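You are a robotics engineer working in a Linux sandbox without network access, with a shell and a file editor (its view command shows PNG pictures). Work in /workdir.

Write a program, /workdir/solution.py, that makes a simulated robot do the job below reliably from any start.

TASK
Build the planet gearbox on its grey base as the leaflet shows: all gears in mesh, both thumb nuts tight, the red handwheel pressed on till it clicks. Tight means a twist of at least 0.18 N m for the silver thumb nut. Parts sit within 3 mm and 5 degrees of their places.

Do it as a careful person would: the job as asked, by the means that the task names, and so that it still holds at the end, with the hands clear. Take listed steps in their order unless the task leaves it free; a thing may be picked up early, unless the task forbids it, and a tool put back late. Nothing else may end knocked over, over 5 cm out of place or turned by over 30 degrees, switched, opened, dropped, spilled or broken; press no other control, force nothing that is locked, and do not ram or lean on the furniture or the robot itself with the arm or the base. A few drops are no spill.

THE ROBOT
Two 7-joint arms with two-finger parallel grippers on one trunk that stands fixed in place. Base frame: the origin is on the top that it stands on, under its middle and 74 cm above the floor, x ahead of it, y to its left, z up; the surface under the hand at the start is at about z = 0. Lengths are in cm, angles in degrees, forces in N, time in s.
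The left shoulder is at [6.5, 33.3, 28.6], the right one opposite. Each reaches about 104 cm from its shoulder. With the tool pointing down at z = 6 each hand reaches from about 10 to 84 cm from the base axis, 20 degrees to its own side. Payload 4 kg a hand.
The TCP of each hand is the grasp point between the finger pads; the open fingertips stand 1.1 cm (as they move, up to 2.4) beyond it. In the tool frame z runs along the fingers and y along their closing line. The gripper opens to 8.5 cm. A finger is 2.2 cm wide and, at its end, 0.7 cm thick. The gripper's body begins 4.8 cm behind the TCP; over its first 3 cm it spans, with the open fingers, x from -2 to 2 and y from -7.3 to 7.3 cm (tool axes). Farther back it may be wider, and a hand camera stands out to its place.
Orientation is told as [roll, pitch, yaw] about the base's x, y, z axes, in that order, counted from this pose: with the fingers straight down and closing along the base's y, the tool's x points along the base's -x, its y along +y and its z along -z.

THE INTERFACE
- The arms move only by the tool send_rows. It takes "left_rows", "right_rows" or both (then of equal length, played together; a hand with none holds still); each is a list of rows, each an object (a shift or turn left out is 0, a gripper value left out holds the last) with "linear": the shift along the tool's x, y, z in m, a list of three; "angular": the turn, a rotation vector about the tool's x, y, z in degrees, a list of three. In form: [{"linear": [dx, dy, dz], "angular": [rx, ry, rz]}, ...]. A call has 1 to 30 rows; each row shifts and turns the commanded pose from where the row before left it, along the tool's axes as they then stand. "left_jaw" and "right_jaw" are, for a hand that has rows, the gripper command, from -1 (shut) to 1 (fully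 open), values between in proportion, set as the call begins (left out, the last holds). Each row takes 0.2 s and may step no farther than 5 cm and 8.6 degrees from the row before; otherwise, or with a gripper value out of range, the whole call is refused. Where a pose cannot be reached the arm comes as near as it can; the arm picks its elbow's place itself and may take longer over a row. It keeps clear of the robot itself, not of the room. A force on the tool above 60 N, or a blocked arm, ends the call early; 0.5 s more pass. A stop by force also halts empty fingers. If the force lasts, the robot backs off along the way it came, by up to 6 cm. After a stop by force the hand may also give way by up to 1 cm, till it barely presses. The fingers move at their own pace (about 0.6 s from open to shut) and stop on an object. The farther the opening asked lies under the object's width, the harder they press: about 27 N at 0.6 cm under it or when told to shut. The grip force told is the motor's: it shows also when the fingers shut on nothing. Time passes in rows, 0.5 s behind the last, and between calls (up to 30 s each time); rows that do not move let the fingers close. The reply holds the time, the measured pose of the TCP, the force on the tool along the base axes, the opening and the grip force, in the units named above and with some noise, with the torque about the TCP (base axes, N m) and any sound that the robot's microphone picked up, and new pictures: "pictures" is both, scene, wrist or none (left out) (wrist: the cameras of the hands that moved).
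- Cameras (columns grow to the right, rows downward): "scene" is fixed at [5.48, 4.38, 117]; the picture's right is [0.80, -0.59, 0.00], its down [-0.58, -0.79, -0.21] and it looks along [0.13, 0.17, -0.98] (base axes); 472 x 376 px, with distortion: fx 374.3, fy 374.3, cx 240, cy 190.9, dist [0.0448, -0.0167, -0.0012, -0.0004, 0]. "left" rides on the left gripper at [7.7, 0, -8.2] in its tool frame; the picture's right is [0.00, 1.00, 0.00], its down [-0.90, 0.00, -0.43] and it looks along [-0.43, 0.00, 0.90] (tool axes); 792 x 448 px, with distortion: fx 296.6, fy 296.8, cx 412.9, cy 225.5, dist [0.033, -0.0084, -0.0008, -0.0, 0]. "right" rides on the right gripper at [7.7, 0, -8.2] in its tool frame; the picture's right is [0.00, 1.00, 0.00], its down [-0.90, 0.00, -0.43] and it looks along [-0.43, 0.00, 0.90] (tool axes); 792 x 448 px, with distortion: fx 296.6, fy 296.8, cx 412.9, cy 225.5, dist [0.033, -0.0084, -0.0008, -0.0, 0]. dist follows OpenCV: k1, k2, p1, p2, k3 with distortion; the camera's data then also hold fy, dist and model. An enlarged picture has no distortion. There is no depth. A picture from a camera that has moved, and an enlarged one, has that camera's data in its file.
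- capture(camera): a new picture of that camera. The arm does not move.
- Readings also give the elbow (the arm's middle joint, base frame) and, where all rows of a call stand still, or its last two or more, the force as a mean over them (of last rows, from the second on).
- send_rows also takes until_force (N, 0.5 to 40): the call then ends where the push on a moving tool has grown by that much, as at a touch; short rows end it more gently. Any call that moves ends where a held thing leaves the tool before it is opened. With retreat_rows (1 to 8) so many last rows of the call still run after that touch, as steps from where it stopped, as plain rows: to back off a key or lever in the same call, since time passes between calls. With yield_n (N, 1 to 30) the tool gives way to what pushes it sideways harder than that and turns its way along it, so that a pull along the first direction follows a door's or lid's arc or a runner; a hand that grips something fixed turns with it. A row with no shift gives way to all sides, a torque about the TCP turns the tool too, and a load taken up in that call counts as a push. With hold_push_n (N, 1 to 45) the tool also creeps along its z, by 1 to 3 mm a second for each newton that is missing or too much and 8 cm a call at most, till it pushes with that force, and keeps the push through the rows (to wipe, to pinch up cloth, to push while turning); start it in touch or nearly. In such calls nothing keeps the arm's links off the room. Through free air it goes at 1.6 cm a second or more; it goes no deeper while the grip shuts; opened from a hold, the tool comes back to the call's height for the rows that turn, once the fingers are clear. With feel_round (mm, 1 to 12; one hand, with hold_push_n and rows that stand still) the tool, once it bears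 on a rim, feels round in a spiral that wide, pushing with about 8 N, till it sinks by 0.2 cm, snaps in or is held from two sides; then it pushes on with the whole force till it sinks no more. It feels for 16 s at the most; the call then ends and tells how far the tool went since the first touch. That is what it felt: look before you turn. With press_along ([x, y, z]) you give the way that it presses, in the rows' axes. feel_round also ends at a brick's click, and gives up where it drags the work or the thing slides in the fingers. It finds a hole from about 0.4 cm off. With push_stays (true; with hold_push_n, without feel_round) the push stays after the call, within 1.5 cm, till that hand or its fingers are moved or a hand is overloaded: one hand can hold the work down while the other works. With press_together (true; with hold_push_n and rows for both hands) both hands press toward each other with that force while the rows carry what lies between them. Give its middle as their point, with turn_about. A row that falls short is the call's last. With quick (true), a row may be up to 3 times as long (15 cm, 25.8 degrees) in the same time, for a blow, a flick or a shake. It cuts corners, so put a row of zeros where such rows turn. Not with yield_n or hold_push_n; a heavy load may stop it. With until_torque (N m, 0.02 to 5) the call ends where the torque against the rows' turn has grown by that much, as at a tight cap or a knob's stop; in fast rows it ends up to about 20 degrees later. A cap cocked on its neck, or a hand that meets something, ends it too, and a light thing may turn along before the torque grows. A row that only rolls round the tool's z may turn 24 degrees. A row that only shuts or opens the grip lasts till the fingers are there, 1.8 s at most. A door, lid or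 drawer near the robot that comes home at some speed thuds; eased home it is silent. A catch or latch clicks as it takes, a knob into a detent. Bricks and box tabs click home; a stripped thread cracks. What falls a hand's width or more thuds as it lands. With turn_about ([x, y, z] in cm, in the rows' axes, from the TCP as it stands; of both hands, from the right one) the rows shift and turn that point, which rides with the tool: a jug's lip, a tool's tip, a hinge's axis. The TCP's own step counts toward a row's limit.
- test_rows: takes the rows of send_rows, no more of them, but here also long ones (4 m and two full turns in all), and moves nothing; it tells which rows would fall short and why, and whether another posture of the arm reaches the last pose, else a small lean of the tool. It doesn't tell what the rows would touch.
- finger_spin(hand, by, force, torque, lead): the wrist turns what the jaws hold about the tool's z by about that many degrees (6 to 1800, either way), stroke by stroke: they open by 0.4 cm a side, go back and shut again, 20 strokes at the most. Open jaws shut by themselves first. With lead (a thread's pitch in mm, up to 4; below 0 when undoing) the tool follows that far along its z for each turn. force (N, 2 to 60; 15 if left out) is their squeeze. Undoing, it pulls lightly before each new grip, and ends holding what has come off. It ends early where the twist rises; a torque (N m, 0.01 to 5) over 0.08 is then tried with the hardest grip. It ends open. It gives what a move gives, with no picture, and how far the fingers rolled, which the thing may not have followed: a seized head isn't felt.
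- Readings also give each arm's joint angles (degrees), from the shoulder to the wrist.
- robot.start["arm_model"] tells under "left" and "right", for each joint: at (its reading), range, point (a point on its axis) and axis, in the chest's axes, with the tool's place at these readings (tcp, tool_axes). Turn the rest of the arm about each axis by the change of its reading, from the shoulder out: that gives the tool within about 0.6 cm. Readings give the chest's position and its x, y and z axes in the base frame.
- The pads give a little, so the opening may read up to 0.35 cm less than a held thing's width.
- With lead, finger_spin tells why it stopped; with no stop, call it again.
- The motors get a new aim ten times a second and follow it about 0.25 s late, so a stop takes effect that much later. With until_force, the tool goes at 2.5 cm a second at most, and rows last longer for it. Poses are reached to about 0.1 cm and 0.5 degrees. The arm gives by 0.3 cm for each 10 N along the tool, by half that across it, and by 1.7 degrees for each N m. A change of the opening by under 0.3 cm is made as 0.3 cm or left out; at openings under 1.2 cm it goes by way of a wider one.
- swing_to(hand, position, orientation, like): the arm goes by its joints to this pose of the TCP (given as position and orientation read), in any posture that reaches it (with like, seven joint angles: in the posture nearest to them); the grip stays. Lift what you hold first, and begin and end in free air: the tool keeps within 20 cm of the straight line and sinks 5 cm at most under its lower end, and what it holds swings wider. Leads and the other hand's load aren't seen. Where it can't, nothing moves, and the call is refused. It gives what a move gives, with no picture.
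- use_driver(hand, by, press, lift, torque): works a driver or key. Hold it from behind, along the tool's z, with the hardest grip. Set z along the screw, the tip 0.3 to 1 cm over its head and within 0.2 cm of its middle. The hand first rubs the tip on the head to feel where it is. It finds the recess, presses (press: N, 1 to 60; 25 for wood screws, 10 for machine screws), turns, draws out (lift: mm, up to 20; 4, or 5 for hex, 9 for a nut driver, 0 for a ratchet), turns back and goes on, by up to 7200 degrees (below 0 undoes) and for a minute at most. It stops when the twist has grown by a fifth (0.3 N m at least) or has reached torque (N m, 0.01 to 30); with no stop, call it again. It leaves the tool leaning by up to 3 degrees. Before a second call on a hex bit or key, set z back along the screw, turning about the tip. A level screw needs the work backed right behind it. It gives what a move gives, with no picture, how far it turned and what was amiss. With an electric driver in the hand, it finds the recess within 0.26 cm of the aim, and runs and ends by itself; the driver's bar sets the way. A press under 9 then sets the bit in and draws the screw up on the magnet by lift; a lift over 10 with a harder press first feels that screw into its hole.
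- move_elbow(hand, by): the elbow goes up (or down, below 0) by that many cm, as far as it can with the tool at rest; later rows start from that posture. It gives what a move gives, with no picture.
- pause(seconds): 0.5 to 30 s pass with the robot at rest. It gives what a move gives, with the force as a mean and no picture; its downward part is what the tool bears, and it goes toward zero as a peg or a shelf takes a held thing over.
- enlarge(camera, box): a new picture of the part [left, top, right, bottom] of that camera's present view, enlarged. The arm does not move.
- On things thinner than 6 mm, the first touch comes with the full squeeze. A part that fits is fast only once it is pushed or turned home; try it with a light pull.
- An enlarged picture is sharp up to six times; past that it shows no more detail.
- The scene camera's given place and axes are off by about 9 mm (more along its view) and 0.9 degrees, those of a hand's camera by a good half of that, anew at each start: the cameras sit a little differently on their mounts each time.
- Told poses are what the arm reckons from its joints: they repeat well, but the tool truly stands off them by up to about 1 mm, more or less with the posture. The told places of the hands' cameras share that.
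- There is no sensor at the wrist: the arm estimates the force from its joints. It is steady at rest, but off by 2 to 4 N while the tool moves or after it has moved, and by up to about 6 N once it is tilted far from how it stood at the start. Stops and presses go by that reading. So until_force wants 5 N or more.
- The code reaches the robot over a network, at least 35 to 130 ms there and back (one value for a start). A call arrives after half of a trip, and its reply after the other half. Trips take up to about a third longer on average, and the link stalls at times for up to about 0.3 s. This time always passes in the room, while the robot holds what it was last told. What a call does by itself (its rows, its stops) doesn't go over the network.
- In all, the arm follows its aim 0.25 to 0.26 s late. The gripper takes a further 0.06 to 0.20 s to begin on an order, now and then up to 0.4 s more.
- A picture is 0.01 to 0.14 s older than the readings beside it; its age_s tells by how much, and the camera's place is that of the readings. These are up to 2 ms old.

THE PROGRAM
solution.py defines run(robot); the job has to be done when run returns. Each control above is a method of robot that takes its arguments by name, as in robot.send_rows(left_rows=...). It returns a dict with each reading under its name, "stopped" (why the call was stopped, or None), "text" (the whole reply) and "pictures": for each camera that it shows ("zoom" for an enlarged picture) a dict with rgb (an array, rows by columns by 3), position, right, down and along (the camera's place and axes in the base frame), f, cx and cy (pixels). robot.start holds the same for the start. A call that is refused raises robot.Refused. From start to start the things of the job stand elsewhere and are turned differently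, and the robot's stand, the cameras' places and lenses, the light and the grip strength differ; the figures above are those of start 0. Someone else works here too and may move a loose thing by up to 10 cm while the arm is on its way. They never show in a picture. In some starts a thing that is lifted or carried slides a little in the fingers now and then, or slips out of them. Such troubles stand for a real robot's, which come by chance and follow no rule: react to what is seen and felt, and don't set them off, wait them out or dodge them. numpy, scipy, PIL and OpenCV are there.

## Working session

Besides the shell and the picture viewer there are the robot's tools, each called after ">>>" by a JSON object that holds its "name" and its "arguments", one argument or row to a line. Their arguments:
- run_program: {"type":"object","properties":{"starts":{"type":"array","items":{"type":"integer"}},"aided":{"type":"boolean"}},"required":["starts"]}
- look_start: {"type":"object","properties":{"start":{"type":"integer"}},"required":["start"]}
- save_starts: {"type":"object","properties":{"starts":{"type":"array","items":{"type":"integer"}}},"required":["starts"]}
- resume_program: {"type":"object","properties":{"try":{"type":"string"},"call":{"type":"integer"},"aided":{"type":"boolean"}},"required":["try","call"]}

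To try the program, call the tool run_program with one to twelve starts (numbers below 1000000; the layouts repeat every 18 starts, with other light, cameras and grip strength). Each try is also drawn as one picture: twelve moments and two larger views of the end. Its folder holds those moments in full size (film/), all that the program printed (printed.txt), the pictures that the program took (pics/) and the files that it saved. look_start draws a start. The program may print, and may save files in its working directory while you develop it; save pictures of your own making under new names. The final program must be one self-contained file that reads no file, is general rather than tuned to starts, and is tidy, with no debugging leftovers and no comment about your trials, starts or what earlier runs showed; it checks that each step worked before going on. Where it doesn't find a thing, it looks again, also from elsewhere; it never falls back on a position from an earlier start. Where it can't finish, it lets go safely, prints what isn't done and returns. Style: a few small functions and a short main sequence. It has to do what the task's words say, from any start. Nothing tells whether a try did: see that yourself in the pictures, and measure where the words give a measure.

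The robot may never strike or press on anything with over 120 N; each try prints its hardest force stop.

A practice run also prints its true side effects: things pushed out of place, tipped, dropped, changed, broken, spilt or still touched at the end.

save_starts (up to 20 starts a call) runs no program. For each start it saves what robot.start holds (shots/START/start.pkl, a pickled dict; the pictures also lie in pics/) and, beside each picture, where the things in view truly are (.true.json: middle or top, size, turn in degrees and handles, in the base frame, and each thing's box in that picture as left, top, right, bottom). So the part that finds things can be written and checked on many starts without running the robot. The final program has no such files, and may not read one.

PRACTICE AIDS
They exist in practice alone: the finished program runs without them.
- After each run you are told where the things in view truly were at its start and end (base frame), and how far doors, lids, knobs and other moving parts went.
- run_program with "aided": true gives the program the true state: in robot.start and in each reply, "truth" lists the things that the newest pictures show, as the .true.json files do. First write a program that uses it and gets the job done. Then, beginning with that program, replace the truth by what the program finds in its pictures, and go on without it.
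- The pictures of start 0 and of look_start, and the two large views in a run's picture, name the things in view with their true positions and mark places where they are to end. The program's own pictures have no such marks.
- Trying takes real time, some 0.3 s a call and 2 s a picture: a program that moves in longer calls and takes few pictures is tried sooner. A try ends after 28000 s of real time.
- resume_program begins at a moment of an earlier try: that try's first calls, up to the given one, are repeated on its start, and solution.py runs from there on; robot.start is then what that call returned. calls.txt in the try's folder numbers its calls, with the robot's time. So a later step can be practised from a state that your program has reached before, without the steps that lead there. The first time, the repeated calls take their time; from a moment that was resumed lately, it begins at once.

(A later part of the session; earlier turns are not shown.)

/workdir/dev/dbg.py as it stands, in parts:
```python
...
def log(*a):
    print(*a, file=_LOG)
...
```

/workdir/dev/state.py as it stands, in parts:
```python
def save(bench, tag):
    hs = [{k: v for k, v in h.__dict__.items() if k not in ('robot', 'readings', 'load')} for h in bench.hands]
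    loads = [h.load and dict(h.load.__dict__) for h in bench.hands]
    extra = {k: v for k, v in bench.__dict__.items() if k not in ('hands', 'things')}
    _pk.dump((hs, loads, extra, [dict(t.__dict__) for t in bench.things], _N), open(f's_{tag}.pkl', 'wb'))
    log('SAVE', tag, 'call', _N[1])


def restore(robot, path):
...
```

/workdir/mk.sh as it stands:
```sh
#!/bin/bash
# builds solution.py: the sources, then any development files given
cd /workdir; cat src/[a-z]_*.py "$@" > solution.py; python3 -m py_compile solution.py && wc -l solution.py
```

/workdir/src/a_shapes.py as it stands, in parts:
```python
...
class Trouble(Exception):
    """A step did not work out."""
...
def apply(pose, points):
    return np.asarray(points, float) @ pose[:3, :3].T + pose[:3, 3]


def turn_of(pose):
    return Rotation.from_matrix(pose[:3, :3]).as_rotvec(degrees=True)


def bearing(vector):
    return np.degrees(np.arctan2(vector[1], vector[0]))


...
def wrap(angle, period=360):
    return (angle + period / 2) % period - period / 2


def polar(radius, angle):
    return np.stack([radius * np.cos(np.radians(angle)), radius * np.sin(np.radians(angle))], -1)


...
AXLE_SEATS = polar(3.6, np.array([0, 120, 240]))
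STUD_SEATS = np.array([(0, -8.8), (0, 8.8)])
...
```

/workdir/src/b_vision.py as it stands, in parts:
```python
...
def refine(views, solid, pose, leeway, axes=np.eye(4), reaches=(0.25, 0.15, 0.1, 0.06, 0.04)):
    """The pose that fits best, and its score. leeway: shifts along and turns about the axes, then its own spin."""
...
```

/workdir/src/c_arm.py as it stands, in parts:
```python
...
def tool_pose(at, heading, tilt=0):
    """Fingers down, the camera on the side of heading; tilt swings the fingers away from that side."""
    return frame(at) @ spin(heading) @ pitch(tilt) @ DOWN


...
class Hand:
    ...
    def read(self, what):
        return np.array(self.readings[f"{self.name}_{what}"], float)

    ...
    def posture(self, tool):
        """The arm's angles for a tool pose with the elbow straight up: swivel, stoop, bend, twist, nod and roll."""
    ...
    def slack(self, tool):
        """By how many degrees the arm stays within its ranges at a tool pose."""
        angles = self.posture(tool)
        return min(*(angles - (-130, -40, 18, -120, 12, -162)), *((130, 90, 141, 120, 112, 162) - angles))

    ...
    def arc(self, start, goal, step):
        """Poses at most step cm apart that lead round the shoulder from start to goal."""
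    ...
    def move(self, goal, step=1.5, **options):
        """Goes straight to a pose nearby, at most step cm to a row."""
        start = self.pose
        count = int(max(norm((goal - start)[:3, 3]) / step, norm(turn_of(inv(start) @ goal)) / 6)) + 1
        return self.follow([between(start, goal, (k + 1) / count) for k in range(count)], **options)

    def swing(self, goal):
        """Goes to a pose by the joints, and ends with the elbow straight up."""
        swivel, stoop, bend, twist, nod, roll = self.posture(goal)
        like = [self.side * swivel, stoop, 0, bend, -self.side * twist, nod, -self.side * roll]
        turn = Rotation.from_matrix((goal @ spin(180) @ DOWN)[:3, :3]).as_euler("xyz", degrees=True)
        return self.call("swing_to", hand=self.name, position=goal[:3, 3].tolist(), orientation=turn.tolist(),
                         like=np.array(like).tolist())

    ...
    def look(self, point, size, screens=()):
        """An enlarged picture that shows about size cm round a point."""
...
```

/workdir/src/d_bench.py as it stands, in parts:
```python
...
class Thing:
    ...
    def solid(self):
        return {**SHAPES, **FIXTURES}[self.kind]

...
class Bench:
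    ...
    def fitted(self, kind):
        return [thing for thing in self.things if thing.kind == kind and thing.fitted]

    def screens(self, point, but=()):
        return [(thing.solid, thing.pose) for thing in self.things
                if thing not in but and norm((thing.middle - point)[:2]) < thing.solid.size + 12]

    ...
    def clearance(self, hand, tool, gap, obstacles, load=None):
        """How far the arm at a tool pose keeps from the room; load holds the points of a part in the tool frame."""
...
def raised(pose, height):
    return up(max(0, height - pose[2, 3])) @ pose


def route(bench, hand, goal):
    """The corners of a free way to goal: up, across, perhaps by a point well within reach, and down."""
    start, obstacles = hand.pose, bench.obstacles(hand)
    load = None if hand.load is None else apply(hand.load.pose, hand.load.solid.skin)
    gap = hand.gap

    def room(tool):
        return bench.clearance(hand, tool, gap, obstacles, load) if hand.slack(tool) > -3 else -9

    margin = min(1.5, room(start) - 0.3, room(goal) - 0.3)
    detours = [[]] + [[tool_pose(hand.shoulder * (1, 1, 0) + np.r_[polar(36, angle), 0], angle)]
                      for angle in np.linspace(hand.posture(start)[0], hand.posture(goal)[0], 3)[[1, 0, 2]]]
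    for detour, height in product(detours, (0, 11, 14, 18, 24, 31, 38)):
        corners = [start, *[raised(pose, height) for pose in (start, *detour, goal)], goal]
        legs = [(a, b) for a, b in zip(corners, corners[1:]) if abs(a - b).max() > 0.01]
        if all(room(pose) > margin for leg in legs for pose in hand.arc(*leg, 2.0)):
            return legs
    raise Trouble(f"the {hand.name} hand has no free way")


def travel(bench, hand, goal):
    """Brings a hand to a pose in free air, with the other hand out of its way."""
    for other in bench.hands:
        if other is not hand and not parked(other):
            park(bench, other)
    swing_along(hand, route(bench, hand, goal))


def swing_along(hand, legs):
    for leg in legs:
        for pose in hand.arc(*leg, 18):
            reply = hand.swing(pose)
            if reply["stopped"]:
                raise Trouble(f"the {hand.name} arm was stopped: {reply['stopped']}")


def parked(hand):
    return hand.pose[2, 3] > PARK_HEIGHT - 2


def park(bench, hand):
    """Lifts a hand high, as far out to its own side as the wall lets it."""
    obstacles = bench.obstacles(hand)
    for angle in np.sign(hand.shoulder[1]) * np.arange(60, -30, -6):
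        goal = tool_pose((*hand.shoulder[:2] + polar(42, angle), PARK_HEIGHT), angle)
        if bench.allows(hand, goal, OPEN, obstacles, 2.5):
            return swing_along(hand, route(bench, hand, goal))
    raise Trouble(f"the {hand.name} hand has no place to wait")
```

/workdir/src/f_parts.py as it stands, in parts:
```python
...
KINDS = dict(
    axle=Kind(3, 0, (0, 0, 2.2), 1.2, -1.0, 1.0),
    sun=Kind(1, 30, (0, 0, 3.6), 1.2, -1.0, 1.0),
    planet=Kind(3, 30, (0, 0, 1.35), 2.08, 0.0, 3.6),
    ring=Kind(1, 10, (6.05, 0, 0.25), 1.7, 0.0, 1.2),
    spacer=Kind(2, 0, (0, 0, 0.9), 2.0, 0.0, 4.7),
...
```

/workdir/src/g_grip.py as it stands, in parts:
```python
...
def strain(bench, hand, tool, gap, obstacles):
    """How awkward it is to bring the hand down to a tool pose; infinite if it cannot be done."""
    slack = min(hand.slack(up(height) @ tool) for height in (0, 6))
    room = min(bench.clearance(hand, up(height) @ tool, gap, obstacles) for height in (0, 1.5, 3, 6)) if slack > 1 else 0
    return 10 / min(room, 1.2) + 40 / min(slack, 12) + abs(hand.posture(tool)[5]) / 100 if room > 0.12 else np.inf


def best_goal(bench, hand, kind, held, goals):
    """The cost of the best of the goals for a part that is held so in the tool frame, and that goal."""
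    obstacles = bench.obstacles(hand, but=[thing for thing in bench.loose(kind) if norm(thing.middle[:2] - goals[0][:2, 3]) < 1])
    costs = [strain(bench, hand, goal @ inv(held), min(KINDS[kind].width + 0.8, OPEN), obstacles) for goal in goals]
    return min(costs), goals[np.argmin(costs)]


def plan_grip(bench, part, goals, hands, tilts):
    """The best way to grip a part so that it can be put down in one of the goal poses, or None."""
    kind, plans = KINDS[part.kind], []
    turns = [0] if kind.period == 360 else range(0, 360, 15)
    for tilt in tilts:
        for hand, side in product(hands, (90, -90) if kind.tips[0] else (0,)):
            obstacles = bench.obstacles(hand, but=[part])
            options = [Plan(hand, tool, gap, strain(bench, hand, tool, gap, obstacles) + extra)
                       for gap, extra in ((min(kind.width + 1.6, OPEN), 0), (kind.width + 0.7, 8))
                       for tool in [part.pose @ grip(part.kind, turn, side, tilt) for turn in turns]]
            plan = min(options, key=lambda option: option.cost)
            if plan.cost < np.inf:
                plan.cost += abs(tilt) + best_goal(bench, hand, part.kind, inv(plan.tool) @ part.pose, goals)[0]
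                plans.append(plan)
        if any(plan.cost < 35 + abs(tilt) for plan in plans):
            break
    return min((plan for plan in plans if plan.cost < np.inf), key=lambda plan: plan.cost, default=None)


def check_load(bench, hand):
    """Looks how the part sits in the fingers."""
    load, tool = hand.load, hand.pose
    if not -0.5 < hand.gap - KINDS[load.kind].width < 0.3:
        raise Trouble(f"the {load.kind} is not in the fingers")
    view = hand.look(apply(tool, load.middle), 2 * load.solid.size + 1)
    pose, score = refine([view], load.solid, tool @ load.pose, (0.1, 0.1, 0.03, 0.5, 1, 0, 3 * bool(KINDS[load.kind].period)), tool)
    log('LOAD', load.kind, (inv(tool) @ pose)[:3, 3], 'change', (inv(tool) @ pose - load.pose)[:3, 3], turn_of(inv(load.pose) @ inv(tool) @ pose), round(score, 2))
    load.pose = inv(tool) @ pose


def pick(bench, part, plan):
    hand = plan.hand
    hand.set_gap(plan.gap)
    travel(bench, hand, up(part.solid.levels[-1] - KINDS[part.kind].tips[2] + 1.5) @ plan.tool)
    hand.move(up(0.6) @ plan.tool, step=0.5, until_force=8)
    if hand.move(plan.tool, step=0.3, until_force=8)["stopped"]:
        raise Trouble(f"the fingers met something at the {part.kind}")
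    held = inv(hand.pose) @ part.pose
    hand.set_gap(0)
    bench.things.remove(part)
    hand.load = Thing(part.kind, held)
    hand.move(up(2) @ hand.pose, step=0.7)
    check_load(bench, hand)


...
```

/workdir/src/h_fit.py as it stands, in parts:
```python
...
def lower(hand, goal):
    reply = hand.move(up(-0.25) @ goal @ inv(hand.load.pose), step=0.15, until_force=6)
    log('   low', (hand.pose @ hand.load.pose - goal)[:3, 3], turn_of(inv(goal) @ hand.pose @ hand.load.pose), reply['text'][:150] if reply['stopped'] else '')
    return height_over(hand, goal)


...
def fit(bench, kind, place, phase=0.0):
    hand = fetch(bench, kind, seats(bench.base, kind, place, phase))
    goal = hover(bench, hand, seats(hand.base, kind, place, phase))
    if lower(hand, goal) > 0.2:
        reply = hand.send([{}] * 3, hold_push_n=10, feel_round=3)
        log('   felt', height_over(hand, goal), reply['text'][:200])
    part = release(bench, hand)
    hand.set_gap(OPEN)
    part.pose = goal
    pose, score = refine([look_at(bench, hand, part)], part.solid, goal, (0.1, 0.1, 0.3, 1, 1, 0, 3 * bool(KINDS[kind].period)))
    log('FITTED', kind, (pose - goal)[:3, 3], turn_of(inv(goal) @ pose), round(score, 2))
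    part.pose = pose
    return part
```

```bash
cd /workdir && grep -v -e swing0 -e '  look' runs/010_start1/log.txt | tail -n +4 | cut -c1-200 | sed 's/ j \[.*\]//' 
```

```text
CAL [34.27 12.58  1.62] [-0.04  0.04  0.23] [ 0.21 -0.41  0.56] [-0.04  0.19 -0.14]
CAL [34.33 12.59  1.62] [-0.05  0.06  0.17] [ 0.61 -0.    0.13] [-0.3   0.48  0.04]
SAVE cal call 60
    #61 121.5 r send_4 {'right_jaw': 1.0} [34.28, 12.58, 11.61] [-0.2, 0.0, -81.5] F [-0.39, 0.64, 1.07] g 8.53 0.0  
MEASURE axle [45.82 10.34  0.07] [-0.24  0.01  0.  ] 0.75 moved [0.02 0.14 0.07]
PLAN axle right [47.52 52.69 73.19 -0.19 54.3   2.62] 0.23657186047203005 2.8 23.41151549386071
    #68 133.4 r send_4 {'right_jaw': -0.34} [45.8, 10.2, 11.02] [-0.2, -0.1, -132.9] F [-1.3, 0.57, 0.47] g 2.8 0.0  
    #70 136.6 r send_9 {'until_force': 8} [45.81, 10.32, 5.25] [0.3, -0.5, -135.3] F [-0.14, 1.16, 0.41] g 2.8 0.0  
    #71 138.0 r send_4 {'until_force': 8} [45.86, 10.37, 4.69] [-0.1, -0.2, -134.9] F [-0.83, -1.46, 0.9] g 2.8 0.0  
    #72 139.7 r send_4 {'right_jaw': -1.0} [45.86, 10.37, 4.68] [-0.1, -0.2, -134.9] F [-0.85, -1.08, 0.95] g 1.2 32.8  
    #73 141.3 r send_5  [45.87, 10.4, 6.74] [-0.1, -0.2, -134.9] F [-1.28, -0.87, -0.98] g 1.2 32.6  
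LOAD axle [-0.04 -0.02  4.64] change [-0.01 -0.03  0.02] [ 0.34  0.15 -0.  ] 0.66
LOAD axle [ 0.01 -0.05  4.65] change [ 0.05 -0.02  0.01] [-0.2   0.03  0.  ] 0.67
    #81 148.4 r send_5  [37.91, 12.56, 7.14] [-0.3, 0.0, -119.4] F [-1.83, 0.06, 1.21] g 1.2 32.4  
   off [-0.08  0.    1.88] [0.22 0.11 0.33]
    #82 149.6 r send_3  [38.0, 12.51, 6.77] [0.2, -0.2, -119.9] F [-0.25, 0.58, 1.42] g 1.2 33.0  
   off [ 0.04 -0.08  1.51] [-0.27 -0.1  -0.17]
    #83 150.7 r send_3  [38.0, 12.59, 6.54] [-0.3, 0.1, -119.9] F [0.45, -0.31, 0.13] g 1.2 32.5  
   off [0.02 0.04 1.28] [ 0.29  0.04 -0.17]
    #84 153.9 r send_13 {'until_force': 6} [37.98, 12.65, 5.08] [0.2, -0.2, -119.4] F [0.79, -0.26, 4.33] g 1.2 32.9  
   low [ 0.02  0.06 -0.18] [-0.27 -0.1   0.33] 
    #85 155.4 r send_4 {'right_jaw': -0.53} [37.98, 12.63, 4.97] [0.0, -0.6, -119.4] F [0.3, 0.5, 2.27] g 2.04 0.1  
    #86 157.8 r send_9  [37.92, 12.58, 9.9] [0.0, -0.6, -119.4] F [0.66, 0.66, 0.09] g 2.04 0.0  
    #87 159.7 r send_4 {'right_jaw': 1.0} [37.92, 12.58, 9.88] [0.0, -0.7, -119.4] F [0.79, 0.74, 0.0] g 8.53 0.0  
FITTED axle [ 0.03 -0.02 -0.11] [-0.69  0.63 -0.  ] 0.73
    #90 163.2 r send_4 {'right_jaw': 1.0} [37.92, 12.58, 9.88] [0.0, -0.7, -119.4] F [0.82, 0.72, -0.03] g 8.53 0.1  
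MEASURE axle [ 42.29 -17.17   0.03] [-0.1   0.17  0.  ] 0.74 moved [-0.01  0.13  0.03]
PLAN axle right [ 23.58  35.14 115.39  -0.05  29.66  -6.38] 0.1923004247256745 2.8 23.40934744212558
    #98 176.8 r send_4 {'right_jaw': -0.34} [42.29, -17.34, 11.0] [0.0, -0.2, -157.9] F [0.86, 0.16, -0.35] g 2.8 0.1  
    #100 180.4 r send_9 {'until_force': 8} [42.28, -17.18, 5.31] [-0.1, 0.1, -149.7] F [1.25, -0.21, 1.03] g 2.8 0.0  
    #101 182.1 r send_5 {'until_force': 8} [42.32, -17.16, 4.66] [0.0, -0.4, -150.2] F [-1.02, -1.23, 0.8] g 2.8 0.0  
    #102 184.0 r send_4 {'right_jaw': -1.0} [42.33, -17.17, 4.67] [0.0, -0.4, -150.2] F [-0.92, -1.29, 0.99] g 1.2 32.9  
    #103 185.6 r send_5  [42.31, -17.15, 6.68] [0.0, -0.4, -150.2] F [-0.87, -0.93, -0.35] g 1.2 32.8  
LOAD axle [-0.01 -0.08  4.62] change [-0.01 -0.08 -0.01] [-0.01  0.02 -0.  ] 0.59
LOAD axle [ 0.08 -0.05  4.61] change [ 0.09  0.03 -0.01] [-0.49 -0.42  0.  ] 0.69
    #113 196.0 r send_5  [32.54, 15.59, 7.13] [-0.7, -0.5, -120.0] F [-0.43, 0.44, 1.62] g 1.2 33.1  
   off [-0.05 -0.03  1.9 ] [-0.02  0.12  0.03]
    #114 197.3 r send_4  [32.67, 15.59, 6.74] [-0.7, -0.5, -120.0] F [-0.99, -0.34, 1.47] g 1.2 32.6  
   off [ 0.08 -0.03  1.51] [-0.02  0.12  0.03]
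    #115 198.5 r send_3  [32.54, 15.62, 6.41] [-0.6, -0.1, -120.0] F [0.36, 0.03, 0.82] g 1.2 32.8  
   off [-0.03  0.03  1.18] [ 0.09 -0.28  0.03]
    #116 201.4 r send_12 {'until_force': 6} [32.62, 15.65, 5.14] [-0.9, -0.2, -120.0] F [0.14, 3.7, 0.52] g 1.2 32.7  
   low [ 0.03  0.06 -0.09] [ 0.3  -0.04  0.03] 
    #117 203.0 r send_4 {'right_jaw': -0.53} [32.62, 15.6, 5.06] [-0.4, -0.4, -120.0] F [0.24, 1.59, 0.07] g 2.04 0.0  
    #118 205.3 r send_9  [32.66, 15.58, 10.0] [-0.4, -0.4, -120.0] F [-0.99, 0.49, -1.59] g 2.09 0.1  
    #119 207.3 r send_4 {'right_jaw': 1.0} [32.65, 15.59, 10.09] [-0.4, -0.4, -120.0] F [-1.17, 0.24, -1.92] g 8.53 0.1  
FITTED axle [ 0.03  0.05 -0.05] [-0.31  0.56 -0.  ] 0.77
    #122 210.6 l send_4 {'left_jaw': 1.0} [40.01, 57.71, 48.01] [-0.2, -0.2, -143.9] F [1.15, -1.47, 1.06] g 8.53 0.1  
MEASURE axle [ 37.9  -28.65   0.05] [ 0.02 -0.01  0.  ] 0.75 moved [0.   0.15 0.05]
PLAN axle left [-62.66  68.43  37.08   0.02  74.5   -2.66] 0.01898838658559631 2.8 23.394901266349766
    #143 242.9 l send_4 {'left_jaw': -0.34} [37.93, -28.8, 11.06] [0.1, 0.0, 123.9] F [1.26, 0.53, 1.86] g 2.88 0.0  
    #145 246.3 l send_9 {'until_force': 8} [37.9, -28.66, 5.19] [0.1, 0.0, 119.7] F [1.11, -0.32, 0.62] g 2.88 0.1  
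    #146 247.6 l send_4 {'until_force': 8} [37.9, -28.68, 4.8] [-0.4, -0.1, 120.2] F [0.81, 0.09, 0.55] g 2.88 0.0  
    #147 249.4 l send_4 {'left_jaw': -1.0} [37.89, -28.68, 4.81] [-0.4, -0.1, 120.2] F [0.75, 0.22, 0.68] g 1.2 33.0  
    #148 250.9 l send_5  [37.9, -28.67, 6.78] [-0.4, 0.0, 120.2] F [0.27, 1.14, 0.23] g 1.2 32.6  
LOAD axle [-0.01  0.01  4.74] change [ 0.01 -0.   -0.01] [0.17 0.33 0.  ] 0.75
LOAD axle [ 0.02 -0.02  4.73] change [ 0.03 -0.04 -0.  ] [ 0.08 -0.11  0.  ] 0.79
    #158 263.9 l send_5  [32.42, 9.35, 7.3] [-0.1, 0.5, 135.4] F [0.53, -0.02, 0.29] g 1.2 32.9  
   off [ 0.01 -0.12  1.95] [-0.37  0.13 -0.03]
    #159 265.3 l send_4  [32.46, 9.5, 6.79] [-0.7, 0.0, 135.5] F [-0.13, -1.0, 0.27] g 1.2 32.7  
   off [0.05 0.09 1.44] [ 0.36 -0.14  0.08]
    #160 266.4 l send_3  [32.41, 9.44, 6.64] [-0.1, 0.5, 135.5] F [-0.78, -0.03, -0.13] g 1.2 32.8  
   off [-0.   -0.03  1.29] [-0.37  0.13  0.07]
    #161 269.6 l send_13 {'until_force': 6} [32.37, 9.44, 5.22] [-0.6, 0.5, 135.5] F [-0.16, -1.81, 3.57] g 1.2 32.6  
   low [-0.02 -0.   -0.13] [-0.12 -0.31  0.08] 
    #162 271.1 l send_4 {'left_jaw': -0.53} [32.38, 9.45, 5.12] [-0.7, 0.0, 135.5] F [0.37, -1.86, 1.7] g 2.04 0.0  
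    #163 273.5 l send_9  [32.39, 9.45, 10.1] [-0.7, 0.0, 135.5] F [1.02, -0.48, 0.7] g 2.04 0.2  
    #164 275.4 l send_4 {'left_jaw': 1.0} [32.38, 9.46, 10.09] [-0.6, 0.5, 135.5] F [0.98, -0.6, -0.17] g 8.53 0.0  
FITTED axle [-0.04  0.   -0.09] [0.65 0.41 0.  ] 0.8
    #167 278.8 l send_4 {'left_jaw': 1.0} [32.38, 9.46, 10.09] [-0.6, 0.5, 135.5] F [0.91, -0.64, -0.44] g 8.53 0.1  
MEASURE sun [46.68  1.82  0.06] [ 0.2   0.22 18.19] 0.84 moved [-0.02  0.12  0.06]
PLAN sun left [-37.47  43.57  90.87  -0.03  45.85   4.36] 0.29769171728614063 2.8 28.01849179647085
    #174 291.7 l send_4 {'left_jaw': -0.34} [46.71, 1.68, 13.88] [0.0, 0.0, 138.2] F [-1.34, 0.11, 1.76] g 2.8 0.1  
    #176 295.2 l send_10 {'until_force': 8} [46.68, 1.82, 6.7] [0.1, -0.2, 138.2] F [1.52, -0.06, 1.65] g 2.8 0.2  
    #177 296.6 l send_4 {'until_force': 8} [46.71, 1.79, 6.09] [0.1, -0.2, 138.2] F [0.81, -0.42, 0.5] g 2.8 0.0  
    #178 298.3 l send_4 {'left_jaw': -1.0} [46.73, 1.78, 6.12] [0.0, -0.7, 138.2] F [0.67, -0.45, 1.44] g 1.2 32.6  
    #179 299.9 l send_5  [46.71, 1.77, 8.13] [0.0, -0.7, 138.2] F [-0.16, 0.59, 2.19] g 1.2 32.8  
LOAD sun [-0.01 -0.02  6.04] change [ 0.01 -0.    0.01] [-0.34  0.23 -0.4 ] 0.7
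LOAD sun [ 0.   -0.01  6.01] change [ 0.01  0.01 -0.03] [-0.69 -0.1   0.33] 0.74
    #187 309.4 l send_5  [34.23, 12.47, 8.5] [-0.7, -0.5, 90.3] F [-0.13, 1.22, 1.21] g 1.2 33.2  
   off [ 0.04 -0.06  1.87] [-0.09 -0.24 -0.01]
    #188 310.6 l send_3  [34.22, 12.5, 8.11] [-0.4, -0.8, 90.3] F [0.34, 0.66, 1.56] g 1.2 32.4  
   off [-0.    0.    1.48] [ 0.02  0.17 -0.  ]
    #189 311.7 l send_3  [34.22, 12.52, 7.91] [-0.4, -0.8, 90.3] F [0.46, 0.41, 0.38] g 1.2 32.5  
   off [-0.    0.02  1.28] [ 0.02  0.17 -0.  ]
    #190 314.6 l send_13 {'until_force': 6} [34.18, 12.54, 6.72] [-0.7, -0.5, 90.3] F [0.8, -1.2, 1.3] g 1.2 32.8 stopped in row 11 (left hand): the force on the tool ch
   low [-0.01  0.01  0.09] [-0.09 -0.24 -0.01] t: 314.6
left_position: [34.18, 12.54, 6.72]
left_orientation: [-0.7, -0.5, 90.3]
left_wrist_force: [0.8, -1.2, 1.3]
left_wrist_torque: [0.34, -0.05, 
    #191 316.1 l send_4 {'left_jaw': -0.53} [34.19, 12.54, 6.72] [-0.7, -0.5, 90.3] F [0.58, -1.24, 1.02] g 1.96 0.0  
    #192 318.5 l send_9  [34.21, 12.48, 11.71] [-0.7, -0.5, 90.3] F [-1.5, 0.75, 2.08] g 1.96 0.1  
    #193 320.6 l send_4 {'left_jaw': 1.0} [34.21, 12.49, 11.69] [-0.7, -0.5, 90.3] F [-1.62, 0.66, 1.96] g 8.53 0.0  
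FITTED sun [-0.04 -0.01  0.18] [0.42 0.11 0.14] 0.84
SAVE sun call 195
```

```bash
cd /workdir && sed -i 's/axle=Kind(3, 0, (0, 0, 2.2), 1.2, -1.0, 1.0)/axle=Kind(3, 0, (0, 0, 2.2), 1.2, -1.2, 1.2)/' src/f_parts.py && python3 - <<'EOF'
s=open('src/g_grip.py').read()
s=s.replace("plan.cost += abs(tilt) + best_goal(","plan.cost += abs(tilt) + 3 * parked(hand) + best_goal(")
s=s.replace("return 10 / min(room, 1.2) + 40 / min(slack, 12) + abs(hand.posture(tool)[5]) / 100 if room > 0.12 else np.inf",
"return 10 / min(room, 1.2) + 40 / min(slack, 12) + abs(hand.posture(tool)[[1, 5]]).sum() / 100 if room > 0.12 else np.inf")
open('src/g_grip.py','w').write(s)
s=open('src/h_fit.py').read()
s=s.replace("reply['text'][:150] if reply['stopped'] else ''","''").replace("reply['text'][:200]","reply['text'][-300:]")
open('src/h_fit.py','w').write(s)
EOF
cat > dev/e3.py <<'EOF'


def phase_of(bench, kind):
    hand = [h for h in bench.hands if not parked(h)][0]
    view = hand.look(bench.base[:3, 3], 13)
    out = []
    for part in bench.fitted(kind):
        view.screens = view.screens[:1] + bench.screens(part.middle, but=[part])
        pose, score = refine([view], part.solid, part.pose, (0.2, 0.2, 0.01, 0.3, 0.3, 0, 5))
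        out.append(bearing((inv(hand.base) @ pose)[:, 0]))
        log('PHASE', kind, wrap(out[-1], 30), (inv(hand.base) @ pose)[:3, 3], score)
    return out


def run(robot):
    bench = restore(robot, '/workdir/runs/010_start1/s_sun.pkl')
    for t in bench.fitted('axle'): t.pose[2, 3] = 0.4
    bench.fitted('sun')[0].pose[2, 3] = 0.6
    for place in AXLE_SEATS:
        fit(bench, 'planet', place, 15 - phase_of(bench, 'sun')[0])
    save(bench, 'planets')
    ph = np.array(phase_of(bench, 'planet'))
    fit(bench, 'ring', (0, 0), (ph[0] + wrap(ph - ph[0], 30).mean()) / 3)
    save(bench, 'ring')
EOF
./mk.sh dev/dbg.py dev/state.py dev/e3.py
cat > lg.sh <<'EOF'
#!/bin/bash
# the last run's log without swings and looks
d=${1:-$(ls -d /workdir/runs/* | tail -1)}
grep -v -e swing0 -e '  look' $d/log.txt | sed 's/ j \[[^]]*\]//; s/  */ /g; s/stopped in row/STOP/' | cut -c1-${W:-170}
EOF
chmod +x lg.sh
```

```text
961 solution.py
```

>>> {"name": "resume_program", "arguments": {
  "try": "010_start1",
  "call": 195
}}

```text
start 1: the program crashed; ended at 560 s after 147 calls; force stops 0; side effects: pg ring is still touched; picture: runs/011_start1/film.png
truly, at the start (base frame, cm): steel axle middle [37.9, -28.8, 2.3], turned 49.0 degrees; blue planet gear middle [24.1, 52.1, 1.2], turned -130.0 degrees; steel axle middle [42.3, -17.3, 2.3], turned -113.0 degrees; blue planet gear middle [21.0, 26.8, 1.2], turned -150.0 degrees; steel axle middle [45.8, 10.2, 2.3], turned -43.0 degrees; blue planet gear middle [32.6, 51.2, 1.2], turned 13.0 degrees; orange sun gear middle [46.7, 1.7, 3.3], turned -12.0 degrees; plywood ring gear middle [37.7, 36.9, 0.7], turned 161.0 degrees; clear bridge plate middle [55.3, -13.0, 0.5], turned -148.0 degrees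; black spacer middle [22.3, -20.7, 1.3], turned 170.0 degrees; black spacer middle [40.7, -5.6, 1.3], turned -117.0 degrees; brass collar bush middle [19.5, 3.9, 0.9], turned -29.0 degrees; silver thumb nut middle [16.7, -13.7, 0.9], turned -127.0 degrees; silver thumb nut middle [14.5, -7.3, 0.9], turned 103.0 degrees; red handwheel middle [47.9, -26.2, 1.2], turned -21.0 degrees; gearbox leaflet middle [61.6, 20.8, 13.3], turned -92.0 degrees
truly, at the end (base frame, cm): steel axle middle [32.5, 9.4, 2.7], turned 56.0 degrees; blue planet gear middle [32.5, 9.4, 2.8], turned 51.0 degrees; steel axle middle [32.1, 15.6, 2.9], turned -78.0 degrees; blue planet gear middle [37.9, 12.5, 2.8], turned 150.0 degrees; steel axle middle [37.9, 12.5, 2.7], turned -33.0 degrees; blue planet gear middle [32.0, 15.6, 3.2], turned -104.0 degrees; orange sun gear middle [36.8, -0.9, 3.3], turned 95.0 degrees; plywood ring gear middle [37.6, 11.1, 6.9], turned -180.0 degrees; clear bridge plate middle [55.3, -13.0, 0.5], turned -148.0 degrees; black spacer middle [22.3, -20.7, 1.3], turned 170.0 degrees; black spacer middle [40.7, -5.6, 1.3], turned -117.0 degrees; brass collar bush middle [19.5, 3.9, 0.9], turned -29.0 degrees; silver thumb nut middle [16.7, -13.7, 0.9], turned -127.0 degrees; silver thumb nut middle [14.5, -7.3, 0.9], turned 103.0 degrees; red handwheel middle [47.9, -26.2, 1.2], turned -21.0 degrees; gearbox leaflet middle [61.6, 20.8, 13.3], turned -92.0 degrees
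Traceback (most recent call last):
  File "solution.py", line 960, in run
    fit(bench, 'ring', (0, 0), (ph[0] + wrap(ph - ph[0], 30).mean()) / 3)
    ~~~^^^^^^^^^^^^^^^^^^^^^^^^^^^^^^^^^^^^^^^^^^^^^^^^^^^^^^^^^^^^^^^^^^
  File "solution.py", line 864, in fit
    goal = hover(bench, hand, seats(hand.base, kind, place, phase))
  File "solution.py", line 840, in hover
    check_load(bench, hand)
    ~~~~~~~~~~^^^^^^^^^^^^^
  File "solution.py", line 791, in check_load
    raise Trouble(f"the {load.kind} is not in the fingers")
<run_path>.Trouble: the ring is not in the fingers
```

```bash
cd /workdir && ./lg.sh | grep -v -e "jaw': 1.0" -e '  off' | tail -75; tail -12 runs/011_start1/log.txt | cut -c1-200
```

```text
 #226 369.6 r send_4 {'right_jaw': -1.0} [21.14, 26.91, 3.87] [-0.7, 0.0, -104.5] F [-0.77, 0.47, 0.23] g 2.04 33.0 
 #227 371.2 r send_5 [21.05, 26.94, 5.88] [-0.7, 0.0, -104.5] F [0.83, -0.41, -0.68] g 2.04 32.7 
LOAD planet [-0.04 0.01 3.87] change [-0.03 0.05 0.05] [-0.41 -0.38 -0.09] 0.69
LOAD planet [-0.14 -0.08 3.93] change [-0.1 -0.09 0.05] [-0.12 -0.06 0.1 ] 0.73
 #236 381.7 r send_5 [38.03, 12.46, 9.99] [-0.3, 0.5, 179.9] F [0.97, -0.31, 0.48] g 2.04 32.6 
 off [-0. -0.04 4.45] [ 0.08 -0.31 -0.29]
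 #237 382.9 r send_3 [38.05, 12.46, 9.64] [-0.7, 0.2, -179.6] F [0.63, -0.15, 1.52] g 2.04 33.0 
 off [-0. -0.01 4.1 ] [-0.11 0.15 0.22]
 #238 384.1 r send_3 [38.06, 12.5, 9.41] [-0.7, 0.2, -179.6] F [0.84, 0.33, 2.25] g 2.04 33.0 
 off [0.01 0.03 3.87] [-0.11 0.15 0.22]
 #239 390.3 r send_30 {'until_force': 6} [38.05, 12.51, 5.47] [-0.6, 0.5, 179.9] F [-1.9, -0.4, 1.7] g 2.04 32.8 STOP 28 (right hand): the force on the tool changed by as
 low [ 0.02 0.03 -0.07] [ 0.15 -0.03 -0.29] 
 #240 391.9 r send_4 {'right_jaw': -0.32} [38.13, 12.58, 5.48] [-0.6, 0.5, 179.9] F [-0.16, 0.0, 1.42] g 2.95 0.0 
 #241 394.2 r send_9 [38.13, 12.57, 10.47] [-0.6, 0.5, 179.9] F [-0.45, -0.51, -2.07] g 2.95 0.1 
FITTED planet [0.05 0.05 0.09] [-0.94 0.39 -0.22] 0.78
PHASE sun 0.19283897755646962 [-0.08 0.06 -1.02] 0.83004177
MEASURE planet [32.58 51.2 0.05] [-0.04 -0.07 12.81] 0.63 moved [-0.02 -0. 0.05]
PLAN planet left [ 34.47 31.4 129.57 -0.2 18.99 6.85] 0.07623497426904172 3.68 32.01574307907321
 #263 427.5 l send_4 {'left_jaw': -0.13} [32.64, 51.2, 10.16] [-0.2, 0.0, -151.8] F [1.0, -0.03, 0.96] g 3.68 0.0 
 #265 430.4 l send_6 {'until_force': 8} [32.61, 51.23, 4.48] [0.1, 0.0, -152.2] F [-0.78, -1.51, 1.56] g 3.68 0.0 
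 #266 431.9 l send_5 {'until_force': 8} [32.54, 51.17, 3.83] [0.1, 0.0, -152.2] F [-0.35, -0.94, 1.2] g 3.68 0.1 
 #267 433.7 l send_4 {'left_jaw': -1.0} [32.55, 51.18, 3.85] [0.1, 0.4, -152.2] F [-0.51, -1.91, 2.93] g 2.04 32.8 
 #268 435.2 l send_5 [32.55, 51.19, 5.82] [0.0, 0.3, -152.2] F [0.83, 0.25, 3.04] g 2.04 32.9 
LOAD planet [-0.1 -0.06 3.87] change [-0.14 -0.04 0.09] [0.06 1.18 0.18] 0.77
LOAD planet [-0.22 -0.03 3.9 ] change [-0.13 0.03 0.03] [ 0.12 0.23 -0.14] 0.71
 #277 445.8 l send_5 [32.52, 15.61, 10.03] [0.6, 1.5, 120.0] F [2.18, -0.85, 1.86] g 2.04 32.8 
 off [-0.01 0.02 4.51] [ 0.08 -0.2 0.01]
 #278 447.2 l send_4 [32.53, 15.59, 9.6] [0.6, 1.5, 120.0] F [1.27, -1.78, 0.08] g 2.04 33.1 
 off [0. 0. 4.08] [ 0.08 -0.2 0.01]
 #279 448.3 l send_3 [32.54, 15.57, 9.42] [0.7, 1.0, 120.0] F [1.33, -1.4, -0.48] g 2.04 32.7 
 off [-0.01 0.01 3.9 ] [-0.15 0.25 0.01]
 #280 452.5 l send_30 {'until_force': 6} [32.51, 15.53, 6.98] [0.3, 0.9, 119.9] F [-1.3, 1.1, 2.3] g 2.04 32.7 STOP 18 (left hand): the force on the tool changed by as mu
 low [-0.02 -0.01 1.46] [ 0.22 0.45 -0.09] 
 #281 455.9 l send_3 {'hold_push_n': 10, 'feel_round': 3} [32.51, 15.6, 5.44] [0.6, 1.1, 119.9] F [-1.7, 1.97, 7.57] g 2.04 33.6 STOP 3 (left hand): it sank and bears aga
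 felt -0.08127409697844157 0.0, -280.0]
the left tool went since the first touch: [-0.05, 0.05, -1.05]
chest position: [0.01, 0.01, 28.59]
chest axes: [[1.0, 0.0, 0.0], [0.0, 1.0, 0.0], [0.0, 0.0, 1.0]]
STOP 3 (left hand): it sank and bears again, or is held from two sides; the commanded pose is now the measured one
 #282 457.4 l send_4 {'left_jaw': -0.32} [32.51, 15.6, 5.43] [0.6, 1.1, 119.9] F [0.55, 0.23, 2.85] g 2.95 0.0 
 #283 459.8 l send_9 [32.47, 15.61, 10.38] [0.6, 1.1, 119.9] F [-0.09, -0.73, 2.25] g 2.95 0.0 
FITTED planet [-0.03 0.01 -0.03] [-0.27 1.07 -0.08] 0.75
PHASE sun -0.5629198377641131 [-0.02 0.06 -1.01] 0.6914668
MEASURE planet [24.08 52.12 0.01] [-0.01 0.19 20.21] 0.7 moved [-0.02 0.02 0.01]
PLAN planet left [ 47.24 33.05 127.72 -0.99 31.38 -2.08] 12.155914423430417 3.68 41.12167734306738
 #298 480.6 l send_4 {'left_jaw': -0.13} [24.41, 52.47, 10.34] [0.1, -11.8, -130.1] F [2.63, -0.47, 0.76] g 3.72 0.1 
 #300 483.4 l send_6 {'until_force': 8} [24.42, 52.5, 4.52] [0.0, -12.2, -129.7] F [-0.41, 0.0, 3.74] g 3.72 0.1 
 #301 485.0 l send_5 {'until_force': 8} [24.42, 52.49, 3.88] [-0.3, -12.1, -130.0] F [-0.93, 0.28, 1.78] g 3.72 0.1 
 #302 486.8 l send_4 {'left_jaw': -1.0} [24.42, 52.49, 3.87] [-0.3, -12.1, -130.0] F [-0.88, 0.3, 1.77] g 2.09 33.1 
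 #303 488.3 l send_5 [24.46, 52.52, 5.88] [-0.3, -12.1, -130.0] F [0.1, -0.7, 0.42] g 2.09 33.4 
LOAD planet [0.25 0. 3.91] change [-0.07 0. 0.02] [ 0.07 0.16 -0.16] 0.68
LOAD planet [0.19 0.03 3.94] change [-0.06 0.03 0.03] [ 0.32 -1.16 0.31] 0.71
 #314 502.3 l send_5 [32.33, 8.77, 9.98] [-0.2, -12.9, 75.3] F [-0.61, -1.82, 0.96] g 2.09 33.3 
 off [ 0.01 -0. 4.48] [-0.07 -0.11 -0.11]
 #315 503.4 l send_3 [32.33, 8.76, 9.67] [-0.3, -12.9, 75.4] F [-2.1, -1.77, 2.19] g 2.09 33.2 
 off [ 0.02 -0.02 4.17] [ 0.02 -0.06 -0.03]
 #316 504.6 l send_3 [32.34, 8.77, 9.34] [-0.2, -12.9, 75.4] F [-2.49, -0.78, 2.76] g 2.09 32.7 
 off [ 0.02 -0. 3.84] [-0.07 -0.11 -0.01]
 #317 511.1 l send_30 {'until_force': 6} [32.37, 8.82, 5.46] [-0.2, -12.8, 75.3] F [-0.6, 0.25, 7.0] g 2.09 33.0 
 low [ 0.05 0.04 -0.04] [-0.02 -0.2 -0.11] 
 #318 513.1 l send_4 {'left_jaw': -0.32} [32.37, 8.82, 5.46] [-0.3, -12.9, 75.3] F [-0.2, -0.69, 2.46] g 2.88 0.1 
 #319 515.4 l send_9 [32.32, 8.85, 10.32] [-0.3, -12.8, 75.4] F [0.19, -2.41, -0.09] g 2.88 0.0 
FITTED planet [ 0.03 0.07 -0.03] [-0.34 1.13 -0.3 ] 0.78
SAVE planets call 322
PHASE planet -14.659449057220996 [ 3.52 -0.01 0.09] 0.7676516
PHASE planet 14.974176534623382 [-1.81 3.17 -0.03] 0.82857144
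PHASE planet -14.606390230797501 [-1.78 -3.04 -0.03] 0.82603073
MEASURE ring [37.66 36.99 0.05] [0.03 0.15 6.13] 0.94 moved [-0.04 0.09 0.05]
PLAN ring left [ 11.62 36.24 120.31 0.14 23.58 65.37] 0.1493405116425694 3.3 52.02188563389518
 #333 545.7 l send_4 {'left_jaw': -0.22} [43.1, 39.55, 13.63] [0.1, 0.1, 116.2] F [0.35, -2.28, 1.35] g 3.32 0.0 
 #335 549.1 l send_7 {'until_force': 8} [42.56, 40.53, 3.38] [-0.2, -0.2, 126.1] F [0.64, -1.88, 0.53] g 3.32 0.1 
 #336 550.7 l send_5 {'until_force': 8} [42.59, 40.57, 2.74] [0.2, 0.1, 126.1] F [-0.53, -1.16, 2.95] g 3.32 0.1 
 #337 552.4 l send_4 {'left_jaw': -1.0} [42.59, 40.57, 2.74] [0.2, 0.1, 126.1] F [-0.79, -1.5, 3.48] g 1.68 33.1 
 #338 554.0 l send_5 [42.62, 40.63, 4.77] [0.1, 0.1, 126.1] F [-0.01, 0.86, 2.19] g 1.68 32.5 
LOAD ring [0.14 6.04 2.72] change [ 0.16 -0.05 0.01] [-0.14 -0.07 1.59] 0.86
MEASURE ring [37.66 36.99  0.05] [0.03 0.15 6.13] 0.94 moved [-0.04  0.09  0.05]
PLAN ring left [ 11.62  36.24 120.31   0.14  23.58  65.37] 0.1493405116425694 3.3 52.02188563389518
    #333 545.7 l send_4 {'left_jaw': -0.22} [43.1, 39.55, 13.63] [0.1, 0.1, 116.2] F [0.35, -2.28, 1.35] g 3.32 0.0 j [-12, 23, -2, 114, 1, 43, 73]  
    #334 547.2 l swing0  [42.5, 40.59, 5.35] [0.3, -0.2, 126.2] F [0.9, -1.8, 1.5] g 3.32 0.1 j [-11, 33, 1, 119, -1, 28, 67]  
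    #335 549.1 l send_7 {'until_force': 8} [42.56, 40.53, 3.38] [-0.2, -0.2, 126.1] F [0.64, -1.88, 0.53] g 3.32 0.1 j [-11, 35, 1, 120, -1, 24, 66]  
    #336 550.7 l send_5 {'until_force': 8} [42.59, 40.57, 2.74] [0.2, 0.1, 126.1] F [-0.53, -1.16, 2.95] g 3.32 0.1 j [-12, 36, 0, 120, -1, 24, 67]  
    #337 552.4 l send_4 {'left_jaw': -1.0} [42.59, 40.57, 2.74] [0.2, 0.1, 126.1] F [-0.79, -1.5, 3.48] g 1.68 33.1 j [-12, 36, 0, 120, -1, 24, 67]  
    #338 554.0 l send_5  [42.62, 40.63, 4.77] [0.1, 0.1, 126.1] F [-0.01, 0.86, 2.19] g 1.68 32.5 j [-12, 33, 0, 120, -1, 27, 67]  
  look v055 left check_load [37.69 37.05  2.77] 14.870832707519764
LOAD ring [0.14 6.04 2.72] change [ 0.16 -0.05  0.01] [-0.14 -0.07  1.59] 0.86
    #341 557.8 l swing0  [43.97, 29.93, 6.74] [-3.0, 1.0, 134.9] F [26.6, 30.3, 1.3] g 1.88 33.0 j [7, 30, 2, 120, 2, 27, 38]  
    #342 559.9 l swing0  [39.45, 16.87, 8.46] [0.1, 3.0, 145.7] F [21.3, -7.3, 9.2] g 2.11 31.9 j [26, 27, 1, 121, -2, 29, 11]  
```

View /workdir/runs/011_start1/film.png

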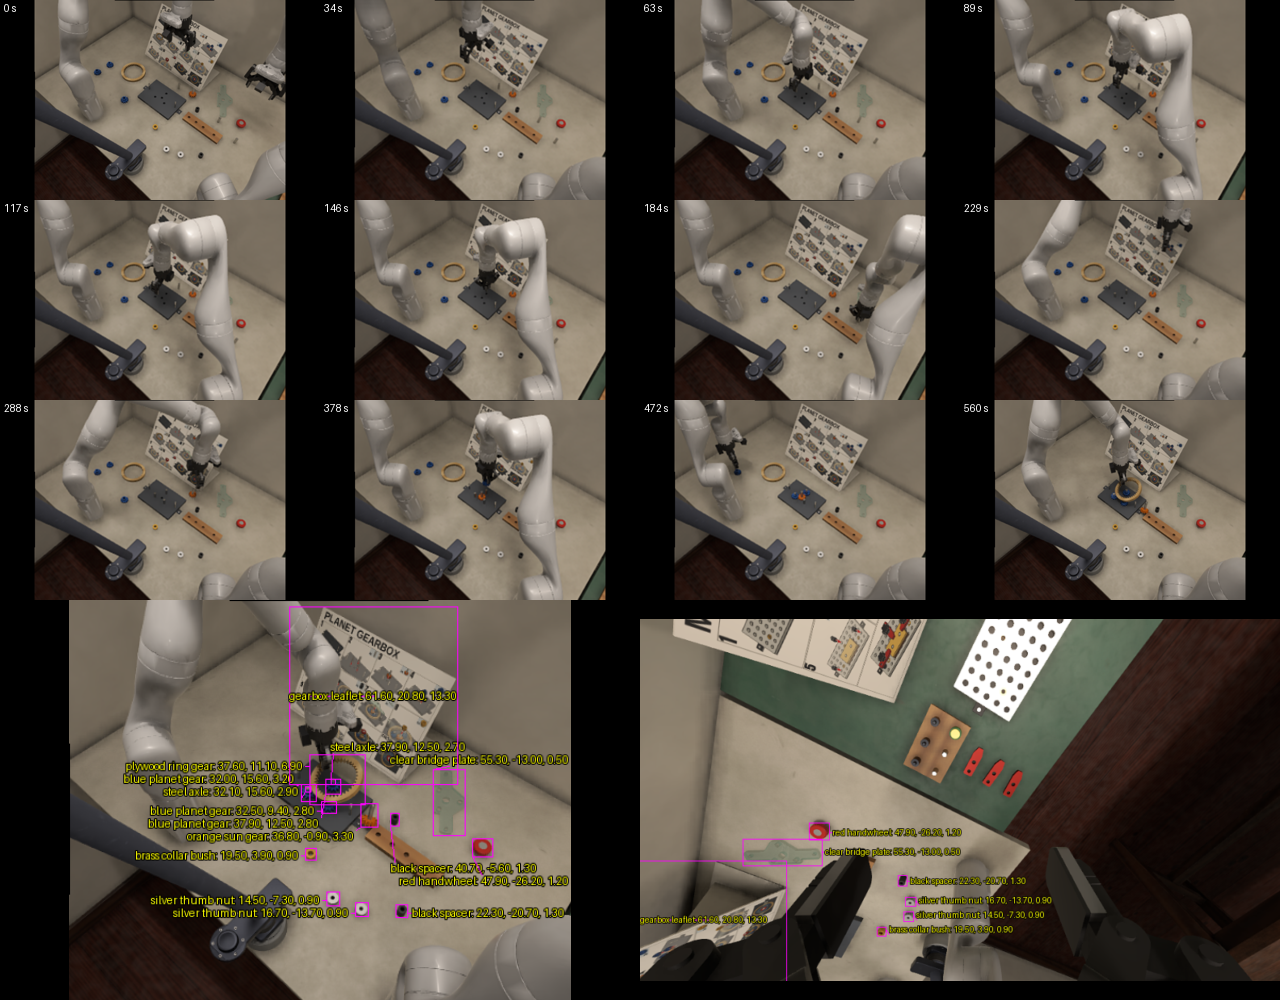

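```bash
cd /workdir && python3 - <<'EOF'
s=open('src/d_bench.py').read()
a=s.index('def route(');b=s.index('def parked(')
s=s[:a]+'''def route(bench, hand, goal):
    """The corners of a free way to goal: up, across, perhaps by a point well within reach, and down."""
    start, obstacles, gap = hand.pose, bench.obstacles(hand), hand.gap
    load = None if hand.load is None else hand.load.skin

    def free(corners, margin, load):
        return all(hand.slack(pose) > -3 and bench.clearance(hand, pose, gap, obstacles, load) > margin
                   for leg in zip(corners, corners[1:]) for pose in hand.arc(*leg, 1.5))

    detours = [[]] + [[tool_pose((*hand.shoulder[:2] + polar(36, angle), 0), angle)]
                      for angle in np.linspace(hand.posture(start)[0], hand.posture(goal)[0], 3)[[1, 0, 2]]]
    for margin, detour, height in product((1.5, 0.6), detours, (0, 8, 10, 12, 14, 16, 19, 24, 31, 38)):
        across = [raised(pose, height) for pose in (start, *detour, goal)]
        if free(across[:1] + across, margin, load) and free([start, across[0]], -0.5, None) and free([across[-1], goal], 0, None):
            return [start, *across, goal]
    raise Trouble(f"the {hand.name} hand has no free way")


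def go(hand, corners):
    """Follows a route: straight by rows where it rises or sinks a little, else by the joints."""
    for start, goal in zip(corners, corners[1:]):
        upright, rise = np.allclose(start[:2], goal[:2]), abs(goal[2, 3] - start[2, 3])
        for pose in [] if upright and rise < 0.01 else hand.arc(start, goal, 10 if upright else 18):
            reply = hand.move(pose) if upright and rise < 10 else hand.swing(pose)
            if reply["stopped"] or norm(hand.read("wrist_force")) > 15:
                raise Trouble(f"the {hand.name} hand was stopped on its way")


def travel(bench, hand, goal):
    """Brings a hand to a pose in free air, with the other hand out of its way."""
    for other in bench.hands:
        if other is not hand and not parked(other):
            park(bench, other)
    go(hand, route(bench, hand, goal))


'''+s[b:]
s=s.replace("return swing_along(hand, route(bench, hand, goal))","return go(hand, route(bench, hand, goal))")
open('src/d_bench.py','w').write(s)
s=open('src/g_grip.py').read()
a=s.index('def check_load(');b=s.index('def pick(')
s=s[:a]+'''def check_load(bench, hand):
    """Looks how the part sits in the fingers."""
    load = hand.load
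    if not -0.5 < hand.gap - KINDS[load.kind].width < 0.3:
        raise Trouble(f"the {load.kind} is not in the fingers")
    view = hand.look(apply(hand.pose, load.middle), 2 * load.solid.size + 1)
    tool = hand.pose
    turn = 3 * bool(KINDS[load.kind].period)
    pose, score = refine([view], load.solid, tool @ load.pose, (0.1, 0.1, 0.1, 0.5, 1, 0, turn), tool)
    log('LOADfree', load.kind, (inv(tool) @ pose)[:3, 3], 'change', (inv(tool) @ pose - load.pose)[:3, 3], turn_of(inv(load.pose) @ inv(tool) @ pose), round(score, 2))
    pose, score = refine([view], load.solid, tool @ load.pose, (0.1 * (load.solid.size > 5), 0.1, 0.1, 0.5, 1, 0, turn), tool)
    log('LOAD', load.kind, (inv(tool) @ pose)[:3, 3], 'change', (inv(tool) @ pose - load.pose)[:3, 3], turn_of(inv(load.pose) @ inv(tool) @ pose), round(score, 2))
    load.pose = inv(tool) @ pose


'''+s[b:]
open('src/g_grip.py','w').write(s)
EOF
python3 - <<'EOF'
s=open('/workdir/dev/e3.py').read()
a=s.index('def run(')
open('/workdir/dev/e3.py','w').write(s[:a]+'''def run(robot):
    bench = restore(robot, '/workdir/runs/011_start1/s_planets.pkl')
    ph = np.array(phase_of(bench, 'planet'))
    fit(bench, 'ring', (0, 0), (ph[0] + wrap(ph - ph[0], 30).mean()) / 3)
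    save(bench, 'ring')
    for place in STUD_SEATS:
        fit(bench, 'spacer', place)
    save(bench, 'spacers')
    fit(bench, 'plate', (0, 0))
    save(bench, 'plate')
    fit(bench, 'bush', (0, 0))
    save(bench, 'bush')
''')
EOF
./mk.sh dev/dbg.py dev/state.py dev/e3.py
```

```text
967 solution.py
```

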